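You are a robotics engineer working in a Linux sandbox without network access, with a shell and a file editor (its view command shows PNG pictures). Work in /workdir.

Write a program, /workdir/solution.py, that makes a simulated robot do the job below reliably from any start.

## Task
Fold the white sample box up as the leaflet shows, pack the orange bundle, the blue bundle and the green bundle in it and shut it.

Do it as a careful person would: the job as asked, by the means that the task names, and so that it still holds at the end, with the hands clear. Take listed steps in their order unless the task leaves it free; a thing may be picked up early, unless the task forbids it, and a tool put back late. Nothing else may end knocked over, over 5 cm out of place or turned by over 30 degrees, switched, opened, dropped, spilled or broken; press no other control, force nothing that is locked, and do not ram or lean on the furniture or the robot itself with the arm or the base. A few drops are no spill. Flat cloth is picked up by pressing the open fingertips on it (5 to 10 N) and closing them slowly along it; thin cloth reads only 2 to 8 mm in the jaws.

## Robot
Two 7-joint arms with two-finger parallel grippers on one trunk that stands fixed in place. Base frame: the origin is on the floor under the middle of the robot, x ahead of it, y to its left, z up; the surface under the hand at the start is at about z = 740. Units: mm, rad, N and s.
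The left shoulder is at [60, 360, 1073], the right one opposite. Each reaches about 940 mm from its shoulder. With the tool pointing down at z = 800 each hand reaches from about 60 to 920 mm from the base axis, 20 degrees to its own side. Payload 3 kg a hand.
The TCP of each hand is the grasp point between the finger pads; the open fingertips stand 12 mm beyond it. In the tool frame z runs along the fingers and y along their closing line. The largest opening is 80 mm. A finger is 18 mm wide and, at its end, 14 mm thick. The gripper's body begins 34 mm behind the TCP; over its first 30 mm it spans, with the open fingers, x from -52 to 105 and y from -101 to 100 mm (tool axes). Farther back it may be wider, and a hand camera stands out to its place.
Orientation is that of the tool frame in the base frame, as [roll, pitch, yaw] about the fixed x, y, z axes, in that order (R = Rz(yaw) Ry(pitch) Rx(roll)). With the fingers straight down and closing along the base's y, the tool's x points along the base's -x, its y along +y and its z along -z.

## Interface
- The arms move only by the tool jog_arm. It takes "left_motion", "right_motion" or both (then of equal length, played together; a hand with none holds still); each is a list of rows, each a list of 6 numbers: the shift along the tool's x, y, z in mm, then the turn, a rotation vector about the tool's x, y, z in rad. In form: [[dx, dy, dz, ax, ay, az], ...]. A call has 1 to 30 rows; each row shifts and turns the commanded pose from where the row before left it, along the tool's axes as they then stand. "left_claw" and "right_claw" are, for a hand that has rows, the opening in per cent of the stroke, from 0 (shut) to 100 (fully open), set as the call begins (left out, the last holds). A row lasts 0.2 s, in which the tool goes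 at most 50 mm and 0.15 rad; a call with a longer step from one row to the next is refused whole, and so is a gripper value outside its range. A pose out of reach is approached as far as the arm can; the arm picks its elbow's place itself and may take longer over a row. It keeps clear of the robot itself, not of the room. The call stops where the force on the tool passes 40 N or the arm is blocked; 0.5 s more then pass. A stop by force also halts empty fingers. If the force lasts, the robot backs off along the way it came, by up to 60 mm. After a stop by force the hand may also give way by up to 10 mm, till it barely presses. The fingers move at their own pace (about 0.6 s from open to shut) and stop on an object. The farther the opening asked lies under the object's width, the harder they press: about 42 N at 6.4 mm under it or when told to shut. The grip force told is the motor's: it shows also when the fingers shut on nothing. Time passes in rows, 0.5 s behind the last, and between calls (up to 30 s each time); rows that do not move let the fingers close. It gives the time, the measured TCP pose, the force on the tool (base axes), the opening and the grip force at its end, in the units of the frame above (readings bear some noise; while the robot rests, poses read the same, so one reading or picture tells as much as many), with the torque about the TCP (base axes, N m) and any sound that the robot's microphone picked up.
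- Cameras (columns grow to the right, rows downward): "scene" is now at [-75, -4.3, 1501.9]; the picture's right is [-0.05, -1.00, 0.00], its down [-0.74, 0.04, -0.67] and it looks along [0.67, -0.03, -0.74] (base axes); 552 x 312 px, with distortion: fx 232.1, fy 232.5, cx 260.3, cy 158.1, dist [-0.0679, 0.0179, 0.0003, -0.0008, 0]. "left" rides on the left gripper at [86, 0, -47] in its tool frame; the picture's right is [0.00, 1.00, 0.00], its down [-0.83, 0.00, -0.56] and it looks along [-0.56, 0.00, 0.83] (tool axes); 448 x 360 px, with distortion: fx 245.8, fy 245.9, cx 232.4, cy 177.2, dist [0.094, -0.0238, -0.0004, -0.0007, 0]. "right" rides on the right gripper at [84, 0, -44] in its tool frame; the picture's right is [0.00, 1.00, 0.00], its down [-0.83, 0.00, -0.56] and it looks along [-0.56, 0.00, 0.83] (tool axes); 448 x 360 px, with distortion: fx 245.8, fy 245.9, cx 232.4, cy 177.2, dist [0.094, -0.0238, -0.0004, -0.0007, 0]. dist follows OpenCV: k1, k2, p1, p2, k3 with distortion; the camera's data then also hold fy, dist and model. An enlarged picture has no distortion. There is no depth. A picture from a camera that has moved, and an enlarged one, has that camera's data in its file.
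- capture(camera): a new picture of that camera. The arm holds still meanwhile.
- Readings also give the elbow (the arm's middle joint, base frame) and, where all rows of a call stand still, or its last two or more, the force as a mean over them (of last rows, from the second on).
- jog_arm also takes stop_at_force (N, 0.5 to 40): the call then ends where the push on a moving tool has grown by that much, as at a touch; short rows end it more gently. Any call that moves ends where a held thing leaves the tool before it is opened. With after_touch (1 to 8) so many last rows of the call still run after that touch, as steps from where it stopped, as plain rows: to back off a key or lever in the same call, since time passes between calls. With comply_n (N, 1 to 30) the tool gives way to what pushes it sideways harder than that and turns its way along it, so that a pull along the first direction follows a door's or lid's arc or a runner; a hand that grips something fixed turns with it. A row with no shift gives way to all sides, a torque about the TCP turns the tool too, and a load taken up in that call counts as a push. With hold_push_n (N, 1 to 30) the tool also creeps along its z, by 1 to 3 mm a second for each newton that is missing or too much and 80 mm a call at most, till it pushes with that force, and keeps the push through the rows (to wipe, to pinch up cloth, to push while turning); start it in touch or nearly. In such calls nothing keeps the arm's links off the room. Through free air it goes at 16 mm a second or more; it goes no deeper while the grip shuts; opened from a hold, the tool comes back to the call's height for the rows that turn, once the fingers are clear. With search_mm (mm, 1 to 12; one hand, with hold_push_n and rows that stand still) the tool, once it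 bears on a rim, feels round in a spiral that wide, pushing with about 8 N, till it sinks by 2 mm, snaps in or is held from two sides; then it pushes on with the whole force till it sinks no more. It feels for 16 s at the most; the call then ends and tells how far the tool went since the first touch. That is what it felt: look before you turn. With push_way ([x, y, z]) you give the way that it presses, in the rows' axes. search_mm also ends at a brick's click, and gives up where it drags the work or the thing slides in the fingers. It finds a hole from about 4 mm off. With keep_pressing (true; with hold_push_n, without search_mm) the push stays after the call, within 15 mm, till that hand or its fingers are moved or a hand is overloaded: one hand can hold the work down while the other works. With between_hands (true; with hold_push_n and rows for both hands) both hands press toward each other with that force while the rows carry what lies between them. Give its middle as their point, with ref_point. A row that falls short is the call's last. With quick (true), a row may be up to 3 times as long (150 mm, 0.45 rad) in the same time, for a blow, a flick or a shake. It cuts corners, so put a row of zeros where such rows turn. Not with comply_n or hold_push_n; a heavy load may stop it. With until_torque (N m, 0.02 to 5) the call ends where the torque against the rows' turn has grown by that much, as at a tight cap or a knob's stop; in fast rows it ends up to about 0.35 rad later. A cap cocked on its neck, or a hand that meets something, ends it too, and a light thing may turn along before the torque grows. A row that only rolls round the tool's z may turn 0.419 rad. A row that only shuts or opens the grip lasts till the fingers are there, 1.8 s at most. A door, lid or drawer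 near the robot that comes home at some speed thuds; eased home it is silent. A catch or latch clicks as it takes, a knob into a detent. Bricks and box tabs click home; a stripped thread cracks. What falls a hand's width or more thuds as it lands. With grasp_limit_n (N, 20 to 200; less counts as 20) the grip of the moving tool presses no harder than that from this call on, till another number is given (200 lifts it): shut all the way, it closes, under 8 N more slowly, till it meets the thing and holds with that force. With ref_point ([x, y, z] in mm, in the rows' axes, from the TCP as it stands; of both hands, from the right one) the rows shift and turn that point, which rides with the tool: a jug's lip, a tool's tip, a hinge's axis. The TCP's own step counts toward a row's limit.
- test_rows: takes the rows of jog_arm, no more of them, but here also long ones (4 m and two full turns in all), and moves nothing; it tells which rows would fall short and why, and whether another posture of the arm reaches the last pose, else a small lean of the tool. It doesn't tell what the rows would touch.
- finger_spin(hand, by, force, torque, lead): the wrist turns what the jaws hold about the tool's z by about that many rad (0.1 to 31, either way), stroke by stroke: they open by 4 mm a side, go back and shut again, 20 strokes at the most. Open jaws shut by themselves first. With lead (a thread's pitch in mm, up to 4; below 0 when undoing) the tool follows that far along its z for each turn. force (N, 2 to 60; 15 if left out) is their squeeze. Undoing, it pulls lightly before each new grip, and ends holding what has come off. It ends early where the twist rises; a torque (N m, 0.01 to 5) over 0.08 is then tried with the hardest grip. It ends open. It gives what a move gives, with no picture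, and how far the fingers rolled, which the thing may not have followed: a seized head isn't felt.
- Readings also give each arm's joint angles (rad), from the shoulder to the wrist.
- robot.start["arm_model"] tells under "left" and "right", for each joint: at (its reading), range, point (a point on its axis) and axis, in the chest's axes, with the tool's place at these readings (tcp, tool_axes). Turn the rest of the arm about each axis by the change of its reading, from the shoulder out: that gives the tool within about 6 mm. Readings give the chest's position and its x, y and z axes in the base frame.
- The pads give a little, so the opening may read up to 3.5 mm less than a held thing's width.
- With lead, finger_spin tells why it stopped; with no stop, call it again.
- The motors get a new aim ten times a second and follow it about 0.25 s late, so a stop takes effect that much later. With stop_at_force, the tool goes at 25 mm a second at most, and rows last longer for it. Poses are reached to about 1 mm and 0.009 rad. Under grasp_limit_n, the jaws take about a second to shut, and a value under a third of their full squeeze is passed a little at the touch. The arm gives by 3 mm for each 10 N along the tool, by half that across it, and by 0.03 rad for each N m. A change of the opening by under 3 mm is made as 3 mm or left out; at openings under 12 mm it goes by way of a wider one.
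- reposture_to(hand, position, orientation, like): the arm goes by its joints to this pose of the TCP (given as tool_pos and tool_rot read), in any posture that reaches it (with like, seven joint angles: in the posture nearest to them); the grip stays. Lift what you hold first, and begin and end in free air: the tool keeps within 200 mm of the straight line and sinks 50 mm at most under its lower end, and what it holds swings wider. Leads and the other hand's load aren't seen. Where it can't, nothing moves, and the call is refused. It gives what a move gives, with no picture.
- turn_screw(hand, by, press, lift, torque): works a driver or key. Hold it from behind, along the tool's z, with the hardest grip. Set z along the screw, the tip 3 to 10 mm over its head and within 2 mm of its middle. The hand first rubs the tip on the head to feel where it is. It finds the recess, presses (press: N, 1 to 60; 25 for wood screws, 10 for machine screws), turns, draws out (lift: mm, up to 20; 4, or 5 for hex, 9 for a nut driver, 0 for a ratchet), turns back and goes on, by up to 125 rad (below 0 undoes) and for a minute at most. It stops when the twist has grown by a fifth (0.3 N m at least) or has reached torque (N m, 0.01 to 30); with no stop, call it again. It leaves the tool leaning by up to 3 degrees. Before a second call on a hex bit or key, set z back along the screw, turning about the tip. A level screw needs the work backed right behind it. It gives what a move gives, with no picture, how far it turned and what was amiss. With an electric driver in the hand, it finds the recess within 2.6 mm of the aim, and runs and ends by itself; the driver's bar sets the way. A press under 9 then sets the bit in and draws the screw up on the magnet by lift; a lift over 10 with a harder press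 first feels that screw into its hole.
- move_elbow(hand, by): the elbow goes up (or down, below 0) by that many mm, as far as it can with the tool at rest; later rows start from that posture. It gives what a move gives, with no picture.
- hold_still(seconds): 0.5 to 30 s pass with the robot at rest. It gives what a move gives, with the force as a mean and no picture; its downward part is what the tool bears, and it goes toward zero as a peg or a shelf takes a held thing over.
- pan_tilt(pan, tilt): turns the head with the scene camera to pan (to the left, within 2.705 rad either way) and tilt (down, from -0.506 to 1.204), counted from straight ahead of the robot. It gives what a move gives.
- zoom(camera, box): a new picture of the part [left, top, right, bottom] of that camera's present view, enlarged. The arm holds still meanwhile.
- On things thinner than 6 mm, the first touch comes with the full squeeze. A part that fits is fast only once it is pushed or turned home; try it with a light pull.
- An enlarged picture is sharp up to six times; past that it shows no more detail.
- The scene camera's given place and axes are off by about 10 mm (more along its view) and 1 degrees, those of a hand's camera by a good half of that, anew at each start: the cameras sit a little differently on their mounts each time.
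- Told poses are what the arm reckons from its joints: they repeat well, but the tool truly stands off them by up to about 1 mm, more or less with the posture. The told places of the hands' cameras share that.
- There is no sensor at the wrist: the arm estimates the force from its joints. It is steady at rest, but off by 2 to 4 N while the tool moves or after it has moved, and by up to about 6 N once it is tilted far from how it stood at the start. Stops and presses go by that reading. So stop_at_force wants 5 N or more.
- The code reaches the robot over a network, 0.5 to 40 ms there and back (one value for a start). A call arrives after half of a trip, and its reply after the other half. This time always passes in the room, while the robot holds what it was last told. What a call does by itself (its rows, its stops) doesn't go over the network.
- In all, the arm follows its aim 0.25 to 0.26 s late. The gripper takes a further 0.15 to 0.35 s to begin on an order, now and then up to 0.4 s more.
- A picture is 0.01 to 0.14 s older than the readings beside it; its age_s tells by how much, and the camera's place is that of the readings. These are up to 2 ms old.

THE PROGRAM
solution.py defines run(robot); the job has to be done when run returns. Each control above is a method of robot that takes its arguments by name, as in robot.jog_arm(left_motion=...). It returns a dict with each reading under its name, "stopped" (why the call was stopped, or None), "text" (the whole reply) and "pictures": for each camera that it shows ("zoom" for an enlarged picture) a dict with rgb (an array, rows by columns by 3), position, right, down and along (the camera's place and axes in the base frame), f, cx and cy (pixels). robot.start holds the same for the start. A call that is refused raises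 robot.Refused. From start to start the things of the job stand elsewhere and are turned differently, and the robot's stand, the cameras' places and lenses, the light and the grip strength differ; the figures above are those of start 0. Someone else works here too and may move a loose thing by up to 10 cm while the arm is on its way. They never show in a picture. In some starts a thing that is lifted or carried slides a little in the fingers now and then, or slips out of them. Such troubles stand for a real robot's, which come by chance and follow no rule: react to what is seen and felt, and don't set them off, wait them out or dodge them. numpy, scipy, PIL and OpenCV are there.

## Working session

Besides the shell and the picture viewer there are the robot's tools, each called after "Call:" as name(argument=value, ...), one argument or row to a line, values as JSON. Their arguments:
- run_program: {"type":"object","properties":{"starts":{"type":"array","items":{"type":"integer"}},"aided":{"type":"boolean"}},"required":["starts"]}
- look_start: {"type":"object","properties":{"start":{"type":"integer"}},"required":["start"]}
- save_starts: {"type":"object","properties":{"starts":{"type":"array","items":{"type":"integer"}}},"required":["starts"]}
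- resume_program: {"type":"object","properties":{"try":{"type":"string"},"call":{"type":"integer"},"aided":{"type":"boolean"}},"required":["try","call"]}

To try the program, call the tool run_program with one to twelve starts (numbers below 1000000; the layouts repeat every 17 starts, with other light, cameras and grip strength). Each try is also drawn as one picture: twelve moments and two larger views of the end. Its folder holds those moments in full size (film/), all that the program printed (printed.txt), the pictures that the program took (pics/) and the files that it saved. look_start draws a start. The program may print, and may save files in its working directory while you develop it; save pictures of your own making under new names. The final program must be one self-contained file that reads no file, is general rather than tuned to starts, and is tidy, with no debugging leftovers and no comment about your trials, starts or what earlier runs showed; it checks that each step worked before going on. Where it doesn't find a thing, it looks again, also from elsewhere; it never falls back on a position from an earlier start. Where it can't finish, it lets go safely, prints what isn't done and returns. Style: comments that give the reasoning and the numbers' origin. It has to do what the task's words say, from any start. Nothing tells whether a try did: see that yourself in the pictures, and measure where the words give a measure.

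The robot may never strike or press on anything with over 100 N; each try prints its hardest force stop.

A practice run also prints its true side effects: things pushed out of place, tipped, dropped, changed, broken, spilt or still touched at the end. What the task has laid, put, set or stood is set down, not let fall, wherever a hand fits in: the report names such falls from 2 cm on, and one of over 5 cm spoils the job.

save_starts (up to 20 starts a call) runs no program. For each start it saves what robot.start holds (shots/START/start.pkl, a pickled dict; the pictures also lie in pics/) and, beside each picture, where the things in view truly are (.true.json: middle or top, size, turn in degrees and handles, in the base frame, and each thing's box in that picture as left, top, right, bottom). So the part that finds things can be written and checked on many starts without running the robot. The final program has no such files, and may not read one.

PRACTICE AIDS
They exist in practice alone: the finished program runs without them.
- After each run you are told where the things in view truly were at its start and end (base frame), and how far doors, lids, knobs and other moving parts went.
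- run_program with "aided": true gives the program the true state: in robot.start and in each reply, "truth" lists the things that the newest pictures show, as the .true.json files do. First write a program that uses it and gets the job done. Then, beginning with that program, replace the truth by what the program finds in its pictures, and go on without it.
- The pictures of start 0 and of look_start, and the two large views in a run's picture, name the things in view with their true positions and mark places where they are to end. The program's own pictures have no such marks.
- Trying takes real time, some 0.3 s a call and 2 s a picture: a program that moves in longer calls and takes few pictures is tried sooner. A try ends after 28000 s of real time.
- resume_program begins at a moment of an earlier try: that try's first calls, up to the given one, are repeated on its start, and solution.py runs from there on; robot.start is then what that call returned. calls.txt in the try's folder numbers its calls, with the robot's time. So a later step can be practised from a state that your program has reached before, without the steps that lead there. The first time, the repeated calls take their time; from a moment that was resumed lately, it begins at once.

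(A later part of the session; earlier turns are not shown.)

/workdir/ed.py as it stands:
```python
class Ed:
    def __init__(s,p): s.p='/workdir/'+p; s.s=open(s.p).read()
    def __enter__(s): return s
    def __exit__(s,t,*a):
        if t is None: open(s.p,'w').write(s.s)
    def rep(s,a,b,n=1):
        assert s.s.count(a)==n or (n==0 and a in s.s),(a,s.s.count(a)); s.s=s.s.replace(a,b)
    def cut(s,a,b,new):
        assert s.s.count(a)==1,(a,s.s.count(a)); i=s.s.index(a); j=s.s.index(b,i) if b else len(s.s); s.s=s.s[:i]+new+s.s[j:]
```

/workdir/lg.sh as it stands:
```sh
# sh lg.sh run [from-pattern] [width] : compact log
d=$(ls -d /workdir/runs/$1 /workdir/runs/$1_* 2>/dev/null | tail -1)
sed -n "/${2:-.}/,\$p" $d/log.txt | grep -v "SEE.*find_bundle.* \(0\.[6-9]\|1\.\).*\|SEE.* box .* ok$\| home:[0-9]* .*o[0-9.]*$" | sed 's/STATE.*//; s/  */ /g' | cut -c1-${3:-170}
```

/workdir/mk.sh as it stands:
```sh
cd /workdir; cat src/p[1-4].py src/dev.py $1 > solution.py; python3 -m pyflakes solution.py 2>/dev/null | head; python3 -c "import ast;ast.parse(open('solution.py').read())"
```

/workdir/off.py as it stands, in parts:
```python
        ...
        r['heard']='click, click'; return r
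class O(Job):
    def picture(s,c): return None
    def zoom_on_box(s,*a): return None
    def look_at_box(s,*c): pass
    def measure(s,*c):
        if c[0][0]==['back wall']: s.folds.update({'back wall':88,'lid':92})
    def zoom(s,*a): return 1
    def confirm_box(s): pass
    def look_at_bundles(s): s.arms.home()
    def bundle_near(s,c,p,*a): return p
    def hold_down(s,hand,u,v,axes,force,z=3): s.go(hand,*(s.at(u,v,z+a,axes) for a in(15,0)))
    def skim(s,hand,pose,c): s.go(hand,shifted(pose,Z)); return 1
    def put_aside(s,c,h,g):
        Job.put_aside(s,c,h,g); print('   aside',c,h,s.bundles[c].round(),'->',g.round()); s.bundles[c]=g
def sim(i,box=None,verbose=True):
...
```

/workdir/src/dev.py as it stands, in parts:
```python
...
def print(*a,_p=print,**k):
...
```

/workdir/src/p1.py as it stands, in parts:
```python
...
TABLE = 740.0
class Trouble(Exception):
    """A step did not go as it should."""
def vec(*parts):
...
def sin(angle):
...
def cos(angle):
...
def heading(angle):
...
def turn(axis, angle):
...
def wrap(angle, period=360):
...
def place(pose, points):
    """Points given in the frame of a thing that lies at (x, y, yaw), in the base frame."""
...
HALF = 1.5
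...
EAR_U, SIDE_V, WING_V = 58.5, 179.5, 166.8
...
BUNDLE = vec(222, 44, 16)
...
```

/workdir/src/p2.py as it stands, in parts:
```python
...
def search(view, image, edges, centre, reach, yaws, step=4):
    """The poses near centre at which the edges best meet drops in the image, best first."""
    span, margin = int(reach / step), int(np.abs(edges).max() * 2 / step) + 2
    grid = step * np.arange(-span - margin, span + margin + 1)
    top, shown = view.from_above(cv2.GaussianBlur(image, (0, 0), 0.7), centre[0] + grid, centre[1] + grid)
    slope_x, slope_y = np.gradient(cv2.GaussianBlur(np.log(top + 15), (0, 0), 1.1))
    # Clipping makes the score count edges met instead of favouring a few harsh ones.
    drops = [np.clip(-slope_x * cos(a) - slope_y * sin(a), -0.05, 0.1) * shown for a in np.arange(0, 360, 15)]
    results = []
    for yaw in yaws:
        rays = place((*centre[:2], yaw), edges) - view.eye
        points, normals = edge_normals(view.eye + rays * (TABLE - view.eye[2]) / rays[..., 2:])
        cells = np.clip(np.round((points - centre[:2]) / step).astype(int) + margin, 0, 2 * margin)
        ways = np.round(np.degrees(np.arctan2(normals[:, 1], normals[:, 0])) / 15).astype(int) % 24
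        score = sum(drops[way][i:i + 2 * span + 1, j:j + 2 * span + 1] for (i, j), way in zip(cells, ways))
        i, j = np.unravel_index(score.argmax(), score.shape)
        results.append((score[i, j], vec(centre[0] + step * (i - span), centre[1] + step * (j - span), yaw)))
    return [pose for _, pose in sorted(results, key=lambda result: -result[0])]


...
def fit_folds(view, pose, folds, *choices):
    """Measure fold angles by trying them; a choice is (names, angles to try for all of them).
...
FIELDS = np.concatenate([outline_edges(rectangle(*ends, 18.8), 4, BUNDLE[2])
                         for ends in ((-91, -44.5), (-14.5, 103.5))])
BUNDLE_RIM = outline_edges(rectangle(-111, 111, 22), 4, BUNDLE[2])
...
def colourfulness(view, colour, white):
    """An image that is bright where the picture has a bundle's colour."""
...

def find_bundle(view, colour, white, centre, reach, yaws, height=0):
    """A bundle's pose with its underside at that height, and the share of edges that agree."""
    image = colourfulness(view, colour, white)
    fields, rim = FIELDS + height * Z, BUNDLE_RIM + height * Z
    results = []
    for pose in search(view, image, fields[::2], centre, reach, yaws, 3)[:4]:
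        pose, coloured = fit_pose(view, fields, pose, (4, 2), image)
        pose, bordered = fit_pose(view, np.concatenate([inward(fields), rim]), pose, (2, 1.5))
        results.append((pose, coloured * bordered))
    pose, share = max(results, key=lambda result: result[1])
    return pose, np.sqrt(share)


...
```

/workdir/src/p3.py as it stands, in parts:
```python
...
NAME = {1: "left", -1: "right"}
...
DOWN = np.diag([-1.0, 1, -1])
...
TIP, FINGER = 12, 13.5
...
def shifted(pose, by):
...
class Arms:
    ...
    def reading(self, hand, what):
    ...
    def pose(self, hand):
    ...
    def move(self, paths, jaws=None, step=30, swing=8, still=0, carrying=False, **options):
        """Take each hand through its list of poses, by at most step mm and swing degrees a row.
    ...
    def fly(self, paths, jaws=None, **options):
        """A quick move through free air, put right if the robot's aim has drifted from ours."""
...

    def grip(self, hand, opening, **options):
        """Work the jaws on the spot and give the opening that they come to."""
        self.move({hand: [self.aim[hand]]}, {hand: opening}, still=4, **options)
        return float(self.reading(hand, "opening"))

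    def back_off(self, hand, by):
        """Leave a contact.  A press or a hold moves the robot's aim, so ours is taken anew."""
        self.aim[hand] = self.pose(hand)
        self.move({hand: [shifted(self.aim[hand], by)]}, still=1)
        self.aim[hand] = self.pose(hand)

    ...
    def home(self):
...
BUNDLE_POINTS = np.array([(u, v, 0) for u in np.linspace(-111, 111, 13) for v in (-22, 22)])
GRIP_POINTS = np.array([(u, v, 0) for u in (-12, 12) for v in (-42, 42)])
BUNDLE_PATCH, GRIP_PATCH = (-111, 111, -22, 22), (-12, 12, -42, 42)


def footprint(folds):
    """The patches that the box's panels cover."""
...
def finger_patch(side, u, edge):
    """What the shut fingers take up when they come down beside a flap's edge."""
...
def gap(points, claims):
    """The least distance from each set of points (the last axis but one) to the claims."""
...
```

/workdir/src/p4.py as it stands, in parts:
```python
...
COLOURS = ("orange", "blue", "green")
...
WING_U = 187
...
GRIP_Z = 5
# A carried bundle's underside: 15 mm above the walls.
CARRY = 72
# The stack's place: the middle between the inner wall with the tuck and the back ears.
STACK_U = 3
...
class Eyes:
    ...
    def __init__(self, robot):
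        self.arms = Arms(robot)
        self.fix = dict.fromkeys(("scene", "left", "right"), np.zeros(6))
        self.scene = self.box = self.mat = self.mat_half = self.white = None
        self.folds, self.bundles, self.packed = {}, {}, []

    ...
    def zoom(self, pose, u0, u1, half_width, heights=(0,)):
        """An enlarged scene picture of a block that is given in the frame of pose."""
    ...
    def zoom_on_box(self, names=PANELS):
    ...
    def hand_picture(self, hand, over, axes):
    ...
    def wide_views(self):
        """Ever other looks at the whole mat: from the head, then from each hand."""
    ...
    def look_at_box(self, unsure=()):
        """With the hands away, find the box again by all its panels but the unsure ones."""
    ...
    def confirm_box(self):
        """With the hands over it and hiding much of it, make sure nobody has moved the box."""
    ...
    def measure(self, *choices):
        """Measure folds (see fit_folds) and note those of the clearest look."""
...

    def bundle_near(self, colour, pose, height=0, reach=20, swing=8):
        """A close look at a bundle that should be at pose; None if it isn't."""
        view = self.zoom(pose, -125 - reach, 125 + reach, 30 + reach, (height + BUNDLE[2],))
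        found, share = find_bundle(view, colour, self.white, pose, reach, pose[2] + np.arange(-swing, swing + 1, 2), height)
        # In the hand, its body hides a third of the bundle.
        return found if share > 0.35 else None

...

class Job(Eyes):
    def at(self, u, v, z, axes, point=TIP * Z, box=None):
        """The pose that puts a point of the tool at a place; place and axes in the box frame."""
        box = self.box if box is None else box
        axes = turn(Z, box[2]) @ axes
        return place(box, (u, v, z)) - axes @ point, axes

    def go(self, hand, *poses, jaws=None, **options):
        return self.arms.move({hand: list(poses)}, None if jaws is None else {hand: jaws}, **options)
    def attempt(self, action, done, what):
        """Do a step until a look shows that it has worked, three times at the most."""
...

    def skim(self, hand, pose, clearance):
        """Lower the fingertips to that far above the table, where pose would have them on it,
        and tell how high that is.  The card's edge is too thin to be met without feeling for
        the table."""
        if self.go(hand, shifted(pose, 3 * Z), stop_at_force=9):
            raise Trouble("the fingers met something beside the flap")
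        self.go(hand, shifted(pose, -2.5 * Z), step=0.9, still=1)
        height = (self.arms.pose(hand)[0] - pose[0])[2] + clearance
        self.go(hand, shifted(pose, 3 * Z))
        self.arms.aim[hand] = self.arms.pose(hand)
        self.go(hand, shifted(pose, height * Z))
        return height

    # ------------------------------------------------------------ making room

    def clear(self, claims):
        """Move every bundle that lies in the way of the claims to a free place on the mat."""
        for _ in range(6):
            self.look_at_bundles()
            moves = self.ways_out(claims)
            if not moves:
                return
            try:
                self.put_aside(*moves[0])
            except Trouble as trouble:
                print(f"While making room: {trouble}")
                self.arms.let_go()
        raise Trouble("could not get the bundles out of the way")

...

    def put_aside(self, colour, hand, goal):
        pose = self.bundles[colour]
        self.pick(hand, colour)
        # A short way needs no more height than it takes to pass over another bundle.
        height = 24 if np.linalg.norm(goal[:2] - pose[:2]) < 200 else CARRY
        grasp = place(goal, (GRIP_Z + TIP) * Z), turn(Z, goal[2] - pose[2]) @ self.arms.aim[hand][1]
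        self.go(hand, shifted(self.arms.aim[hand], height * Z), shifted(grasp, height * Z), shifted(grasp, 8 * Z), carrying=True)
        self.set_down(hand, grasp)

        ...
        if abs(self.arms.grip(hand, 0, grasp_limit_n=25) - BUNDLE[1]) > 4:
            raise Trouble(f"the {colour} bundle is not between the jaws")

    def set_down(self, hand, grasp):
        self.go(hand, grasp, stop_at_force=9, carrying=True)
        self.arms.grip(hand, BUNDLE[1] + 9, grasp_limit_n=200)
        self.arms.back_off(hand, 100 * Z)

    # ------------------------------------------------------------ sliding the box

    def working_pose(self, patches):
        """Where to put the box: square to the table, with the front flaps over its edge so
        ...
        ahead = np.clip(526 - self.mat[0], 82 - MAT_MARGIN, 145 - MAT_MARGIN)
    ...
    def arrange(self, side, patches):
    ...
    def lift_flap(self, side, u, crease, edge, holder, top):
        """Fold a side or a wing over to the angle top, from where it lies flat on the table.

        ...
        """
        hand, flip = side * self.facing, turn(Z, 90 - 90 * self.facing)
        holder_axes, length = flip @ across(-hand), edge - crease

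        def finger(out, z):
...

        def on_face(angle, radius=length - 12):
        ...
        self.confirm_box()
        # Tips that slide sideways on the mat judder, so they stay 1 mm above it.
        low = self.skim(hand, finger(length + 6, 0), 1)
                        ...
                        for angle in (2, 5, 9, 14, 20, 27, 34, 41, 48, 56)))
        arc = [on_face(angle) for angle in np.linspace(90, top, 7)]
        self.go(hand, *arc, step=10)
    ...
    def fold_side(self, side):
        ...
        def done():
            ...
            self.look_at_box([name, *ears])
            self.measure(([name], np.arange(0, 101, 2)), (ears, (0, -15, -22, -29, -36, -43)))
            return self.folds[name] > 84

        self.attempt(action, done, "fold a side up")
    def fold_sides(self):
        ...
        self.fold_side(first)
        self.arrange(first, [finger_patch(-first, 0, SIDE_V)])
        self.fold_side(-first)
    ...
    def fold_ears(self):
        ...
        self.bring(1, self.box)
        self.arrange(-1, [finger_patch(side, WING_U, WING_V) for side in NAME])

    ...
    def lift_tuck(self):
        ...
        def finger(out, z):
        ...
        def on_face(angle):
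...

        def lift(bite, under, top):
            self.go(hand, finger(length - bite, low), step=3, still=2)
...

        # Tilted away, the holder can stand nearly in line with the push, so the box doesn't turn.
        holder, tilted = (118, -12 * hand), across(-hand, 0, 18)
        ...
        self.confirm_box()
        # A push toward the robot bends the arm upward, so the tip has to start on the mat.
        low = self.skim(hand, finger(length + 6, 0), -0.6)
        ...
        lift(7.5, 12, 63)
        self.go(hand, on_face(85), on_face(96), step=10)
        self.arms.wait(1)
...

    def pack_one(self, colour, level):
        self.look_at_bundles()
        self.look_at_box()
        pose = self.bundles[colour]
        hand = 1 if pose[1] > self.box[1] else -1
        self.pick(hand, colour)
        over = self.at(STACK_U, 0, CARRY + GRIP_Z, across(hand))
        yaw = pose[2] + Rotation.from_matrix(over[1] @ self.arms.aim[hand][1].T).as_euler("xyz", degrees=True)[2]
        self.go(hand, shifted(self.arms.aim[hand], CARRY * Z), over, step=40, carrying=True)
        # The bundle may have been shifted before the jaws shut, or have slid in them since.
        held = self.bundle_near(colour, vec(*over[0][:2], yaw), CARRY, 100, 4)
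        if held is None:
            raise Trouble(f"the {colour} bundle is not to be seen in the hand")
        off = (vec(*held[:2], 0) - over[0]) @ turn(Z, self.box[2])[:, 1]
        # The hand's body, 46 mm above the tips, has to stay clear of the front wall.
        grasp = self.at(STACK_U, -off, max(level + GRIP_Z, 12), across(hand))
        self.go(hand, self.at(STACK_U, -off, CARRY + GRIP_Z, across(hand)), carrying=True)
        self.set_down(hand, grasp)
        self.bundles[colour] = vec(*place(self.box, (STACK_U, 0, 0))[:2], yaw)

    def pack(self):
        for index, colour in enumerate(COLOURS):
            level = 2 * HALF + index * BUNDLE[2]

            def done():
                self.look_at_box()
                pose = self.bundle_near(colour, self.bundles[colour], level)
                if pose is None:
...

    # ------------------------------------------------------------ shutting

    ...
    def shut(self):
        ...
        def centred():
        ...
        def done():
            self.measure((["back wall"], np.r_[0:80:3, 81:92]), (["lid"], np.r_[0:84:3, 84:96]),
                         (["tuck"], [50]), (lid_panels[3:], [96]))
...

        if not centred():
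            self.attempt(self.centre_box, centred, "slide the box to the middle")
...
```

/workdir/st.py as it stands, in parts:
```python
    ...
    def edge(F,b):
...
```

```bash
cd /workdir && sh lg.sh 050_start7 "STAGE fold_ears" 150 | grep -v "home:" | head -24; for r in runs/046* runs/050*; do grep "turn_ears" $r/log.txt | grep -m1 -A0 "" >/dev/null; grep -A4 "confirm_box" $r/log.txt | grep -m2 "turn_ears" | sed 's/  */ /g' | cut -c1-110 | head -1; done; sh lg.sh 050_start18 "STAGE fold_lid" 130 | grep "lift_flap:105[23]\|fit_folds .W\|PRINT" | head
```

```text
STAGE fold_ears call 97 
#98 t145 turn_ears:1094 l F[-1 0 2] d[-1.8 0.1 -0.5] o39.5 r F[-1 -1 0] d[ 0.5 -0.9 0.1] o55.6
#99 t148 hold_down:889 r F[-3 -2 7] d[ 0.9 -0.8 3.5] o56.0
#100 t149 hold_down:891 r F[-9 -4 22] d[ 0.9 -0.8 3.4] o56.0
#102 t152 turn_ears:1101 l F[1 1 4] d[-3.7 0.6 17.8] o39.5 box=(529,-106,1,0) LF=-21.1 LID=1.1 BW=-1.6 LS=78.6 FW=0.7 STOP stopped in row 14 (left han
PRINT While trying to fold the ears in: stopped in row 14 (left hand): the force on the tool passed its limit at 54 N (the readings are from after the
#103 t154 let_go:619 l F[0 0 1] d[-0.2 0. -1.1] o55.6 box=(529,-105,1,0) LF=-22.8 RW=0.6 LS=79.2
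#104 t155 let_go:620 l F[-1 0 -1] d[ 0.3 -0.5 -0.6] o55.6
#105 t156 let_go:621 l F[0 1 0] d[-0.3 -0.1 0.8] o55.6
#106 t158 let_go:619 r F[0 0 2] d[ 0.2 -0.1 -0.1] o71.8 box=(527,-105,1,0) LF=-23.3
#107 t160 let_go:620 r F[ 0 -1 0] d[ 0.1 -0.2 -0.4] o71.8 BW=-1.1
#108 t161 let_go:621 r F[-1 -1 -2] d[-0.3 -0.2 0.5] o71.8
 SEE measure:827 fit_folds LS 78.0(79.2) LF 77.0(-23.3) 0.38
 SEE measure:827 fit_folds LF -24.0(-23.3) 0.60
 SEE measure:827 fit_folds LB -26.0(-31.5) 0.48
#115 t170 turn_ears:1094 l F[ 0 -1 0] d[-0.2 -0.2 -0.7] o39.5 r F[-1 -1 0] d[ 0.8 -0.3 -1. ] o55.6 LB=-30.8
#116 t172 hold_down:889 r F[-4 -2 9] d[ 1.2 -0.3 3.4] o55.6
#117 t173 hold_down:891 r F[-6 -4 21] d[ 1.4 -0.2 3.2] o55.6
#119 t178 turn_ears:1101 l F[0 0 0] d[-0.3 0.4 -0.3] o39.5
#120 t179 turn_ears:1102 l F[0 0 1] d[-0.6 0.5 0.1] o5.6 box=(528,-105,1,0) LF=-20.4 LS=83.6
#121 t186 turn_ears:1103 l F[-3 -4 2] d[-0.6 1. 0.1] o5.6 LF=148.0 LS=81.9 LID=0.0 BW=-0.0
#122 t191 turn_ears:1104 hold_still
#123 t193 turn_ears:1105 l F[ 1 -1 0] d[-0.5 1.5 -0.6] o5.6 LF=85.2
#124 t195 turn_ears:1106 l F[0 0 0] d[-0. 1.4 -0.3] o24.5
#106 t162 turn_ears:1070 l F[ 0 0 -2] d[-0.7 0.3 0. ] o40.5
#94 t142 turn_ears:1070 l F[0 1 1] d[0.1 0.5 0.5] o40.0
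#121 t198 turn_ears:1070 l F[0 1 1] d[ 0.2 -0.7 0.4] o40.0
#119 t177 turn_ears:1070 l F[ 2 -2 -2] d[ 0.1 0.1 -0. ] o40.3 box=(527,-175,0,0)
#115 t167 turn_ears:1101 l F[0 0 2] d[-0.9 1. 0. ] o40.2
#114 t168 turn_ears:1101 l F[0 0 2] d[-0.1 -1. 0.6] o40.3 box=(528,-51,0,0)
#114 t167 turn_ears:1101 l F[1 1 0] d[0.1 0.3 1.2] o40.0
#101 t154 turn_ears:1101 l F[-1 0 1] d[-1.2 -0.3 0.5] o40.0 box=(529,-49,0,0)
#102 t152 turn_ears:1101 l F[1 1 4] d[-3.7 0.6 17.8] o39.5 box=(529,-106,1,0) LF=-21.1 LID=1.1 BW=-1.6 LS=78.6
#103 t153 turn_ears:1101 l F[-1 1 1] d[0.1 0.8 0.2] o40.0
#240 t384 lift_flap:1052 l F[1 1 2] d[0.2 0.8 0.2] o0.0 LW=22.8
#241 t393 lift_flap:1053 hold_still
 SEE measure:827 fit_folds LW 22.5(22.8) 0.89
#264 t423 lift_flap:1052 l F[2 1 5] d[ 0.9 -1.4 2.4] o0.0 LW=160.8
#265 t431 lift_flap:1053 hold_still LW=161.5
 SEE measure:827 fit_folds LW 97.5(96.1) 0.80
#287 t460 lift_flap:1052 r F[ 0 -1 3] d[ 1.1 -0.5 1.6] o0.0 RW=161.4
#288 t468 lift_flap:1053 hold_still RW=162.6
 SEE measure:827 fit_folds RW 96.0(96.8) 0.80
PRINT While trying to pack the orange bundle: stopped in row 1 (left hand): the force on the tool changed by as much as was asked;
```

```bash
cd /workdir && grep -h "fit_folds .S .* .B " runs/046*/log.txt runs/050*/log.txt | grep -v "\.0(8[0-9]\.[0-9]) 0\|F 8\|F 7\|F 9" | sed 's/.*fit_folds//' | paste - - - - | cut -c1-170; grep "STAGE fold_ears" runs/050_start7/log.txt | grep -o "'folds.*'bundles"
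```

```text
 LS 92.0(91.4) LB -36.0(-32.0) 0.42	 RS 90.0(91.0) RB -29.0(-30.6) 0.76	 LS 90.0(90.7) LB -29.0(-29.5) 0.85	 RS 90.0(90.7) RB -29.0(-29.3) 0.70
 RS 90.0(90.5) RB -29.0(-28.8) 0.88	 LS 92.0(91.9) LB -36.0(-33.8) 0.68	 LS 0.0(0.0) LB 0.0(0.0) 0.94	 LS 90.0(89.7) LB -22.0(-25.5) 0.51
 RS 92.0(91.7) RB -36.0(-33.1) 0.65	 LS 90.0(90.7) LB -29.0(-29.6) 0.84	 RS 92.0(92.2) RB -36.0(-34.7) 0.86	 LS 94.0(92.0) LB -36.0(-34.1) 0.55
 RS 90.0(91.5) RB -29.0(-32.3) 0.56	 LS 90.0(91.1) LB -29.0(-30.9) 0.44	 RS 92.0(91.7) RB -36.0(-33.1) 0.65	 RS 90.0(91.4) RB -29.0(-32.2) 0.44
 LS 90.0(91.2) LB -29.0(-31.1) 0.48	 LS 92.0(91.3) LB 0.0(-31.5) 0.41	 RS 92.0(91.9) RB -36.0(-33.9) 0.74	 RS 92.0(91.9) RB -36.0(-33.8) 0.63
 LS 90.0(91.0) LB -29.0(-30.6) 0.58			
'folds': {('side', 1): 90, ('ear', 1, 1): 0, ('ear', 1, -1): 0, ('side', -1): 92, ('ear', -1, 1): -36, ('ear', -1, -1): -36}, 'bundles
```

```bash
cd /workdir && python3 - <<'E'
from ed import Ed
with Ed('src/p4.py') as e:
    # ---- shared edge lift
    e.cut('    def skim(','    # ------------------------------------------------------------ making room','''    def lift_edge(self, hand, finger, length, bite, clearance):
        """Raise a flat flap to 60 degrees; finger(out, z) is the pose that has the working face
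        of the finger that far from the crease and its tip that high.

        Nothing gets under a flap, so the finger leans on its cut edge, aiming bite too far,
        and takes it up by friction.  The tip passes clearance above the table.
        """
        def beside(z):
            return finger(length + 6, z)

        # An edge of 3 mm can't be met without feeling for the table first.
        if self.go(hand, beside(3), stop_at_force=9):
            raise Trouble("the fingers met something beside the flap")
        self.go(hand, beside(-2.5), step=0.9, still=1)
        low = (self.arms.pose(hand)[0] - beside(0)[0])[2] + clearance
        self.go(hand, beside(3))
        self.arms.aim[hand] = self.arms.pose(hand)
        self.go(hand, beside(low))
        self.go(hand, finger(length - bite, low), step=3.5, still=1)
        self.go(hand, *(finger((length - bite) * cos(angle), low + (length - 4) * sin(angle))
                        for angle in (2, 5, 9, 14, 20, 27, 34, 42)))
        # The flap now stays at 20 degrees, and its edge can be taken 12 mm up the finger,
        # where it won't slip off.
        self.go(hand, beside(25), beside(low + 2), step=12)
        self.go(hand, *(finger((length - 5) * cos(angle), low + max(length * sin(angle) - 12, 2))
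                        for angle in range(15, 61, 5)), step=5)

''')
    e.cut('        """Fold a side or a wing over','        hand, flip = side','''        """Fold a side or a wing over to the angle top with the back of the shut fingers."""
''')
    e.cut('        # Tips that slide sideways','        arc = [on_face','''        # 5 mm too far gives 10 N on the edge, three times what the crease asks.  Tips that
        # slide sideways on the mat judder, so they stay above it.
        self.lift_edge(hand, finger, length, 5, 1)
''')
    e.cut('        def lift(bite, under, top):','        # Tilted away, the holder','')
    e.cut('        # A push toward the robot bends','        self.go(hand, on_face(85), on_face(96)','''        # This crease is twice as long as a side's; 10 mm too far gives 19 N on its edge.  A
        # push toward the robot bends the arm upward, so the tip has to start on the mat.
        self.lift_edge(hand, finger, length, 10, -0.6)
''')
    e.rep('''            self.measure(([name], np.arange(0, 101, 2)), (ears, (0, -15, -22, -29, -36, -43)))
            return self.folds[name] > 84
''','''            self.measure(([name], np.arange(0, 101, 2)), (ears, (0, -30)))
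            self.folds.update(dict.fromkeys(ears, -30 if self.folds[name] > 80 else 0))
            return self.folds[name] > 84
''')
    e.rep('''        self.arrange(first, [finger_patch(-first, 0, SIDE_V)])''','''        self.arrange(first, [TRAY_ROOM, finger_patch(-first, 0, SIDE_V)])''')
    e.rep('''self.arrange(-1, [finger_patch(side, WING_U, WING_V) for side in NAME])''','''self.arrange(-1, [TRAY_ROOM, *(finger_patch(side, WING_U, WING_V) for side in NAME)])''')
with Ed('src/p3.py') as e:
    e.rep('''BUNDLE_PATCH, GRIP_PATCH = (-111, 111, -22, 22), (-12, 12, -42, 42)
''','''BUNDLE_PATCH, GRIP_PATCH = (-111, 111, -22, 22), (-12, 12, -42, 42)
# The folded tray, and the tray with room for a finger's thick root between it and a bundle.
TRAY_PATCH, TRAY_ROOM = (-63, 61, -128, 128), (-63, 61, -158, 158)
''')
    e.cut('    def grip(','    def back_off(','''    def grip(self, hand, opening, **options):
        """Work the jaws on the spot and give the opening that they come to."""
        try:
            self.move({hand: [self.aim[hand]]}, {hand: opening}, still=4, **options)
        except Trouble:
            # The jolt of the jaws meeting a thing can stop a call; a lasting load stops it again.
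            self.move({hand: [self.aim[hand]]}, {hand: opening}, still=4, **options)
        return float(self.reading(hand, "opening"))

''')
E
grep -n "def skim" off.py; sed -i '/def skim(s,hand/d' off.py; sed -n '/def clear/,/def working_pose/p' src/p4.py | wc -l
```

```text
28:    def skim(s,hand,pose,c): s.go(hand,shifted(pose,Z)); return 1
65
```

```bash
cd /workdir && python3 - <<'E'
from ed import Ed
with Ed('src/p2.py') as e:
    e.cut('def find_bundle(','    results = []\n    for pose in search(view, image, fields','''def find_bundle(view, colour, white, centre, reach, yaws, lie=(0, 0)):
    """A bundle's pose and the share of edges that agree; lie is the height of its underside's
    middle and its slope."""
    image = colourfulness(view, colour, white)
    fields, rim = (edges @ turn(Y, lie[1]).T + lie[0] * Z for edges in (FIELDS, BUNDLE_RIM))
''')
with Ed('src/p3.py') as e:
    e.rep('''BUNDLE_PATCH, GRIP_PATCH =''','''BODY_POINTS = np.array([(u, v, 0) for u in (-25, 25) for v in (-101, 0, 101)])
BUNDLE_PATCH, GRIP_PATCH =''')
    e.rep('''# The folded tray, and the tray with room for a finger's thick root between it and a bundle.
TRAY_PATCH, TRAY_ROOM = (-63, 61, -128, 128), (-63, 61, -158, 158)
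''','''# The folded tray; the same with room for a finger's thick root between it and a bundle;
# and all that may stand up, with the ears at their widest.
TRAY_PATCH, TRAY_ROOM, RAISED_PATCH = (-63, 61, -128, 128), (-63, 61, -158, 158), (-120, 275, -160, 160)
''')
with Ed('src/p4.py') as e:
    e.rep('''# A carried bundle's underside: 15 mm above the walls.
CARRY = 72
''','''# A carried bundle's underside: 15 mm above the walls, or 8 mm above another bundle.
HIGH, LOW = 72, 24
# How a bundle may lie, as (height, slope): level on the card, on one or two others or across
# the walls, or with one end down and leaning on a bundle or a wall.
LIES = [(height, 0) for height in (3, 18, 35, 55)] + [
    (3 + 111 * sin(slope), way * slope) for slope in (7, 14, 20, 27) for way in (1, -1)]
''')
    e.rep('''self.folds, self.bundles, self.packed = {}, {}, []''','''self.folds, self.bundles, self.lies, self.packed = {}, {}, {}, []''')
    e.cut('    def bundle_near(','class Job(','''    def bundle_near(self, colour, pose, height=0, reach=20):
        """A close look at a bundle that should lie level at pose; None if it doesn't."""
        view = self.zoom(pose, -125 - reach, 125 + reach, 30 + reach, (height + BUNDLE[2],))
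        found, share = find_bundle(view, colour, self.white, pose, reach, pose[2] + np.arange(-8, 9, 2), (height, 0))
        # In the hand, its body hides a third of the bundle.
        return found if share > 0.35 else None

    def bundle_astray(self, colour, near):
        """The pose, the fit and the lie of a bundle that may have come down on something.
        From as close as a hand's camera, its size and shape tell how it lies."""
        view = self.hand_picture(1 if near[1] > 0 else -1, vec(min(near[0] - 90, 700), near[1], TABLE + 240), DOWN)
        self.arms.home()
        return max(((*find_bundle(view, colour, self.white, near, 110, np.arange(0.0, 360, 4), lie), lie)
                    for lie in LIES), key=lambda result: result[1])

    def look_at_bundles(self):
        """Find the bundles that are still to be packed."""
        missing = [colour for colour in COLOURS if colour not in self.packed]
        for view in self.wide_views():
            for colour in list(missing):
                pose, share = find_bundle(view, colour, self.white, place(self.mat, (200, 0, 0)), 420, np.arange(0.0, 360, 4))
                others = [(other, [BUNDLE_PATCH]) for name, other in self.bundles.items() if name != colour]
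                lie = 0, 0
                if share < 0.45 or gap(place(pose, BUNDLE_POINTS * [1, 0.7, 1]), [(self.box, footprint(self.folds)), *others]) == 0:
                    pose, share, lie = self.bundle_astray(colour, pose)
                elif (close := self.bundle_near(colour, pose)) is not None:
                    pose = close
                if share > 0.45:
                    self.bundles[colour], self.lies[colour] = pose, lie
                    missing.remove(colour)
            if not missing:
                return
        raise Trouble(f"the {missing[0]} bundle is not to be seen")


''')
    e.rep('self.put_aside(*moves[0])','self.move_bundle(*moves[0])')
    e.cut('    def put_aside(','    # ------------------------------------------------------------ sliding the box','''    def descend(self, hand, pose, **options):
        """Go down to pose with care, and tell how far above it a touch has ended that."""
        self.go(hand, pose, stop_at_force=9, **options)
        return (self.arms.pose(hand)[0] - pose[0])[2]

    def move_bundle(self, colour, hand, goal, level=0):
        """Take a bundle by its middle and lay it at goal, either end first, that high above the table."""
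        def wrist(pose):
            """Of the two ways round to grip it, the one that the wrist has room for."""
            return wrap(pose[2] + 45 * hand, 180) - 45 * hand

        def tips(pose, height):
            """How high the tips have to be for the hand's body, 46 mm above them, to clear the walls."""
            return max(height + GRIP_Z, 12 if gap(place(pose, BODY_POINTS), [(self.box, [TRAY_PATCH])]) < 5 else 0)

        def holding(pose, height, slope=0):
            axes = turn(Z, pose[2]) @ turn(Y, slope)
            return place(pose, height * Z) + (grip + TIP) * axes[:, 2], axes @ turn(Z, wrist(start) - start[2]) @ DOWN

        start, lie = self.bundles[colour], self.lies[colour]
        goal = vec(*goal[:2], start[2] + wrist(goal) - wrist(start))
        # 9.5 mm clears a side and leaves the pads 6 mm of the bundle.
        grip = min(tips(start, lie[0]) - lie[0], 9.5)
        swept = np.concatenate([place(pose, BUNDLE_POINTS) for pose in np.linspace(start, goal, 12)])
        carry = HIGH if gap(swept, [(self.box, [RAISED_PATCH])]) == 0 else LOW
        grasp = holding(start, *lie)
        lifted = shifted(grasp, max(carry - lie[0] + 111 * abs(sin(lie[1])), 10) * Z)
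        # Opened no wider than needed, as neighbours may lie within 17 mm.
        self.arms.fly({hand: [shifted(grasp, 90 * Z), shifted(grasp, 30 * Z)]}, {hand: BUNDLE[1] + 7})
        if self.descend(hand, grasp) > 3:
            raise Trouble(f"the fingers met something on the way down to the {colour} bundle")
        if abs(self.arms.grip(hand, 0, grasp_limit_n=25) - BUNDLE[1]) > 4:
            raise Trouble(f"the {colour} bundle is not between the jaws")
        try:
            self.go(hand, lifted, holding(goal, carry), step=40, carrying=True)
            if level:
                goal = self.aimed_anew(colour, goal)
                self.go(hand, holding(goal, carry), carrying=True)
            if self.descend(hand, holding(goal, max(level, tips(goal, level) - grip)), carrying=True) > 12:
                raise Trouble(f"the {colour} bundle came down on something")
        except Trouble:
            if abs(self.arms.reading(hand, "opening") - BUNDLE[1]) < 4:
                self.go(hand, shifted(self.arms.aim[hand], (lifted[0] - self.arms.aim[hand][0]) * Z), lifted, carrying=True)
                self.descend(hand, grasp, carrying=True)
            raise
        finally:
            self.arms.grip(hand, BUNDLE[1] + 9, grasp_limit_n=200)
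            self.arms.back_off(hand, 100 * Z)

    def aimed_anew(self, colour, goal):
        """A bundle may have been shifted before the jaws shut, or have slid in them since.  With
        it held over goal, tell where the grip has to go instead."""
        self.confirm_box()
        held = self.bundle_near(colour, goal, HIGH, 100)
        if held is None:
            raise Trouble(f"the {colour} bundle is not to be seen in the hand")
        along = vec(*heading(goal[2]), 0)
        return goal - along * ((held - goal) @ along)

''')
    e.cut('    def pack_one(','    # ------------------------------------------------------------ shutting','''    def pack_one(self, colour, level):
        def stack():
            return vec(*place(self.box, (STACK_U, 0, 0))[:2], self.box[2] + 90)

        def action():
            self.look_at_bundles()
            self.look_at_box()
            self.move_bundle(colour, 1 if self.bundles[colour][1] > self.box[1] else -1, stack(), level)

        def done():
            self.look_at_box()
            for way in (0, 180):
                pose = self.bundle_near(colour, stack() + (0, 0, way), level)
                # The tuck has to pass before the stack, and the wings beside it with 5 mm to spare.
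                if pose is not None and np.all(np.abs(wrap(pose - stack() - (0, 0, way))) < (9, 4.5, 4)):
                    return True
            return False

        self.attempt(action, done, f"pack the {colour} bundle")
        self.packed.append(colour)
        del self.bundles[colour]

    def pack(self):
        for index, colour in enumerate(COLOURS):
            self.pack_one(colour, 2 * HALF + index * BUNDLE[2])

''')
    e.cut('''            self.measure((["back wall"], np.r_[0:80:3''','        if not centred():','''            self.folds.update({"back wall": 87.5, "lid": 92, "tuck": 88})
            self.look_at_box(lid_panels)
            self.folds, clearness = fit_folds(self.zoom_on_box(["floor"]), self.box, self.folds, (["lid"], range(70, 96)))
            if clearness < 0.5:
                self.measure((["back wall"], np.r_[0:80:3, 81:92:2]), (["lid"], range(0, 94, 3)),
                             (["tuck"], [50]), (lid_panels[3:], [96]))
            # Level is 180 degrees, and the picture tells it to within 2.
            return self.folds["back wall"] + self.folds["lid"] > 175

''')
E
python3 --version; python3 - <<'E'
import re
s=open('/workdir/off.py').read()
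s=s.replace("""    def put_aside(s,c,h,g):
        Job.put_aside(s,c,h,g); print('   aside',c,h,s.bundles[c].round(),'->',g.round()); s.bundles[c]=g""","""    def move_bundle(s,c,h,g,level=0):
        s.lies[c]=(0,0); Job.move_bundle(s,c,h,g,level)
        if not level: print('   aside',c,h,s.bundles[c].round(),'->',g.round()); s.bundles[c]=g""")
s=s.replace("class O(Job):","def fit_folds(v,b,f,*c): return f,1\nclass O(Job):")
open('/workdir/off.py','w').write(s)
E
sh mk.sh; time python3 off.py 0 1 2 3 4 5 6 7 8 9 10 11 12 13 14 15 16 | cut -c1-170
```

```text
Python 3.13.15
0 fold_ears      arms  50 nub/nub | short 0 0 | low 46 lbody | q4min 1.25 | lim 0.42 l2 | xmax 812  [526. -60.   0.]
0 shut           arms  28 nub/l6 | short 0 0 | low 24 rnub | q4min 1.16 | lim 0.11 r4 | xmax 861  [526. -60.   0.]
   aside blue -1 [ 593. -362. -171.] -> [ 588. -363. -180.]
1 fold_ears      arms  50 nub/nub | short 0 0 | low 46 lbody | q4min 1.10 | lim 0.38 l2 | xmax 812  [526. -95.   0.]
   aside orange 1 [646. 133.  -4.] -> [756. 153.   0.]
   aside blue -1 [ 666. -374.   -5.] -> [ 708. -375.    0.]
2 fold_ears      arms  50 nub/nub | short 0 0 | low 46 rbody | q4min 1.06 | lim 0.37 r4 | xmax 812  [526. -85.   0.]
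2 shut           arms  28 nub/l6 | short 0 0 | low 24 rnub | q4min 1.23 | lim 0.06 l7 | xmax 861  [526. -40.   0.]
   aside blue -1 [ 599. -349. -161.] -> [ 601. -351. -180.]
3 fold_ears      arms  50 nub/nub | short 0 0 | low 46 lbody | q4min 1.16 | lim 0.39 r4 | xmax 812  [ 526. -110.    0.]
3 shut           arms  28 nub/l6 | short 0 0 | low 24 rnub | q4min 1.23 | lim 0.07 l7 | xmax 861  [526. -40.   0.]
   aside orange 1 [602. 170. 177.] -> [600. 185. 180.]
4 fold_ears      arms  50 nub/nub | short 0 0 | low 46 rbody | q4min 1.27 | lim 0.43 r4 | xmax 812  [526. -55.   0.]
4 shut           arms  28 nub/l6 | short 0 0 | low 24 rnub | q4min 1.18 | lim 0.14 r4 | xmax 861  [526. -55.   0.]
   aside orange 1 [ 711.   88. -170.] -> [ 577.  109. -180.]
5 fold_ears      arms  50 nub/nub | short 0 0 | low 46 lbody | q4min 1.01 | lim 0.35 l2 | xmax 812  [526. -90.   0.]
6 fold_ears      arms  50 nub/nub | short 0 0 | low 46 rbody | q4min 1.27 | lim 0.43 r4 | xmax 812  [526. -55.   0.]
6 shut           arms  28 nub/l6 | short 0 0 | low 24 rnub | q4min 1.18 | lim 0.12 r4 | xmax 861  [526. -55.   0.]
   aside orange 1 [649. 108.  -4.] -> [ 528. -261.    0.]
7 fold_ears      arms  39 nub/black | short 0 0 | low 46 lbody | q4min 0.93 | lim 0.37 l2 | xmax 812  [526. -50.   0.]
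7 shut           arms  28 nub/l6 | short 0 0 | low 24 rnub | q4min 1.19 | lim 0.14 r4 | xmax 861  [526. -50.   0.]
8 fold_ears      arms  50 nub/nub | short 0 0 | low 46 lbody | q4min 1.26 | lim 0.43 r4 | xmax 812  [526. -70.   0.]
8 shut           arms  28 nub/l6 | short 0 0 | low 24 rnub | q4min 1.23 | lim 0.07 l7 | xmax 861  [526. -40.   0.]
9 fold_ears      arms  50 nub/nub | short 0 0 | low 46 lbody | q4min 1.28 | lim 0.43 l2 | xmax 812  [526. -15.   0.]
10 fold_ears      arms  50 nub/nub | short 0 0 | low 46 lbody | q4min 1.27 | lim 0.44 l4 | xmax 812  [526.  30.   0.]
11 fold_ears      arms  50 nub/nub | short 0 0 | low 46 rbody | q4min 1.09 | lim 0.38 r4 | xmax 812  [ 526. -120.    0.]
12 fold_ears      arms  50 nub/nub | short 0 0 | low 46 lbody | q4min 1.28 | lim 0.44 l4 | xmax 812  [526.  45.   0.]
12 shut           arms  28 l6/nub | short 0 0 | low 24 lnub | q4min 1.21 | lim 0.15 l4 | xmax 861  [526.  45.   0.]
13 fold_ears      arms  50 nub/nub | short 0 0 | low 46 lbody | q4min 1.27 | lim 0.42 l4 | xmax 812  [526.  50.   0.]
13 shut           arms  28 l6/nub | short 0 0 | low 24 lnub | q4min 1.19 | lim 0.14 l4 | xmax 861  [526.  50.   0.]
14 fold_ears      arms  49 nub/bulge | short 0 0 | low 46 lbody | q4min 1.01 | lim 0.35 l2 | xmax 812  [526. -75.   0.]
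   aside blue -1 [ 582. -363.   -2.] -> [ 576. -369.    0.]
15 fold_ears      arms  50 nub/nub | short 0 0 | low 46 lbody | q4min 1.12 | lim 0.38 r4 | xmax 812  [ 526. -115.    0.]
15 shut           arms  28 nub/l6 | short 0 0 | low 24 rnub | q4min 1.23 | lim 0.06 l7 | xmax 861  [526. -40.   0.]
16 fold_ears      arms  50 nub/nub | short 0 0 | low 46 lbody | q4min 1.30 | lim 0.44 l4 | xmax 812  [526.  10.   0.]
16 shut           arms  28 l6/nub | short 0 0 | low 24 lnub | q4min 1.22 | lim 0.15 r4 | xmax 861  [526.  10.   0.]
real	0m56.523s
user	1m50.790s
sys	0m0.317s
```

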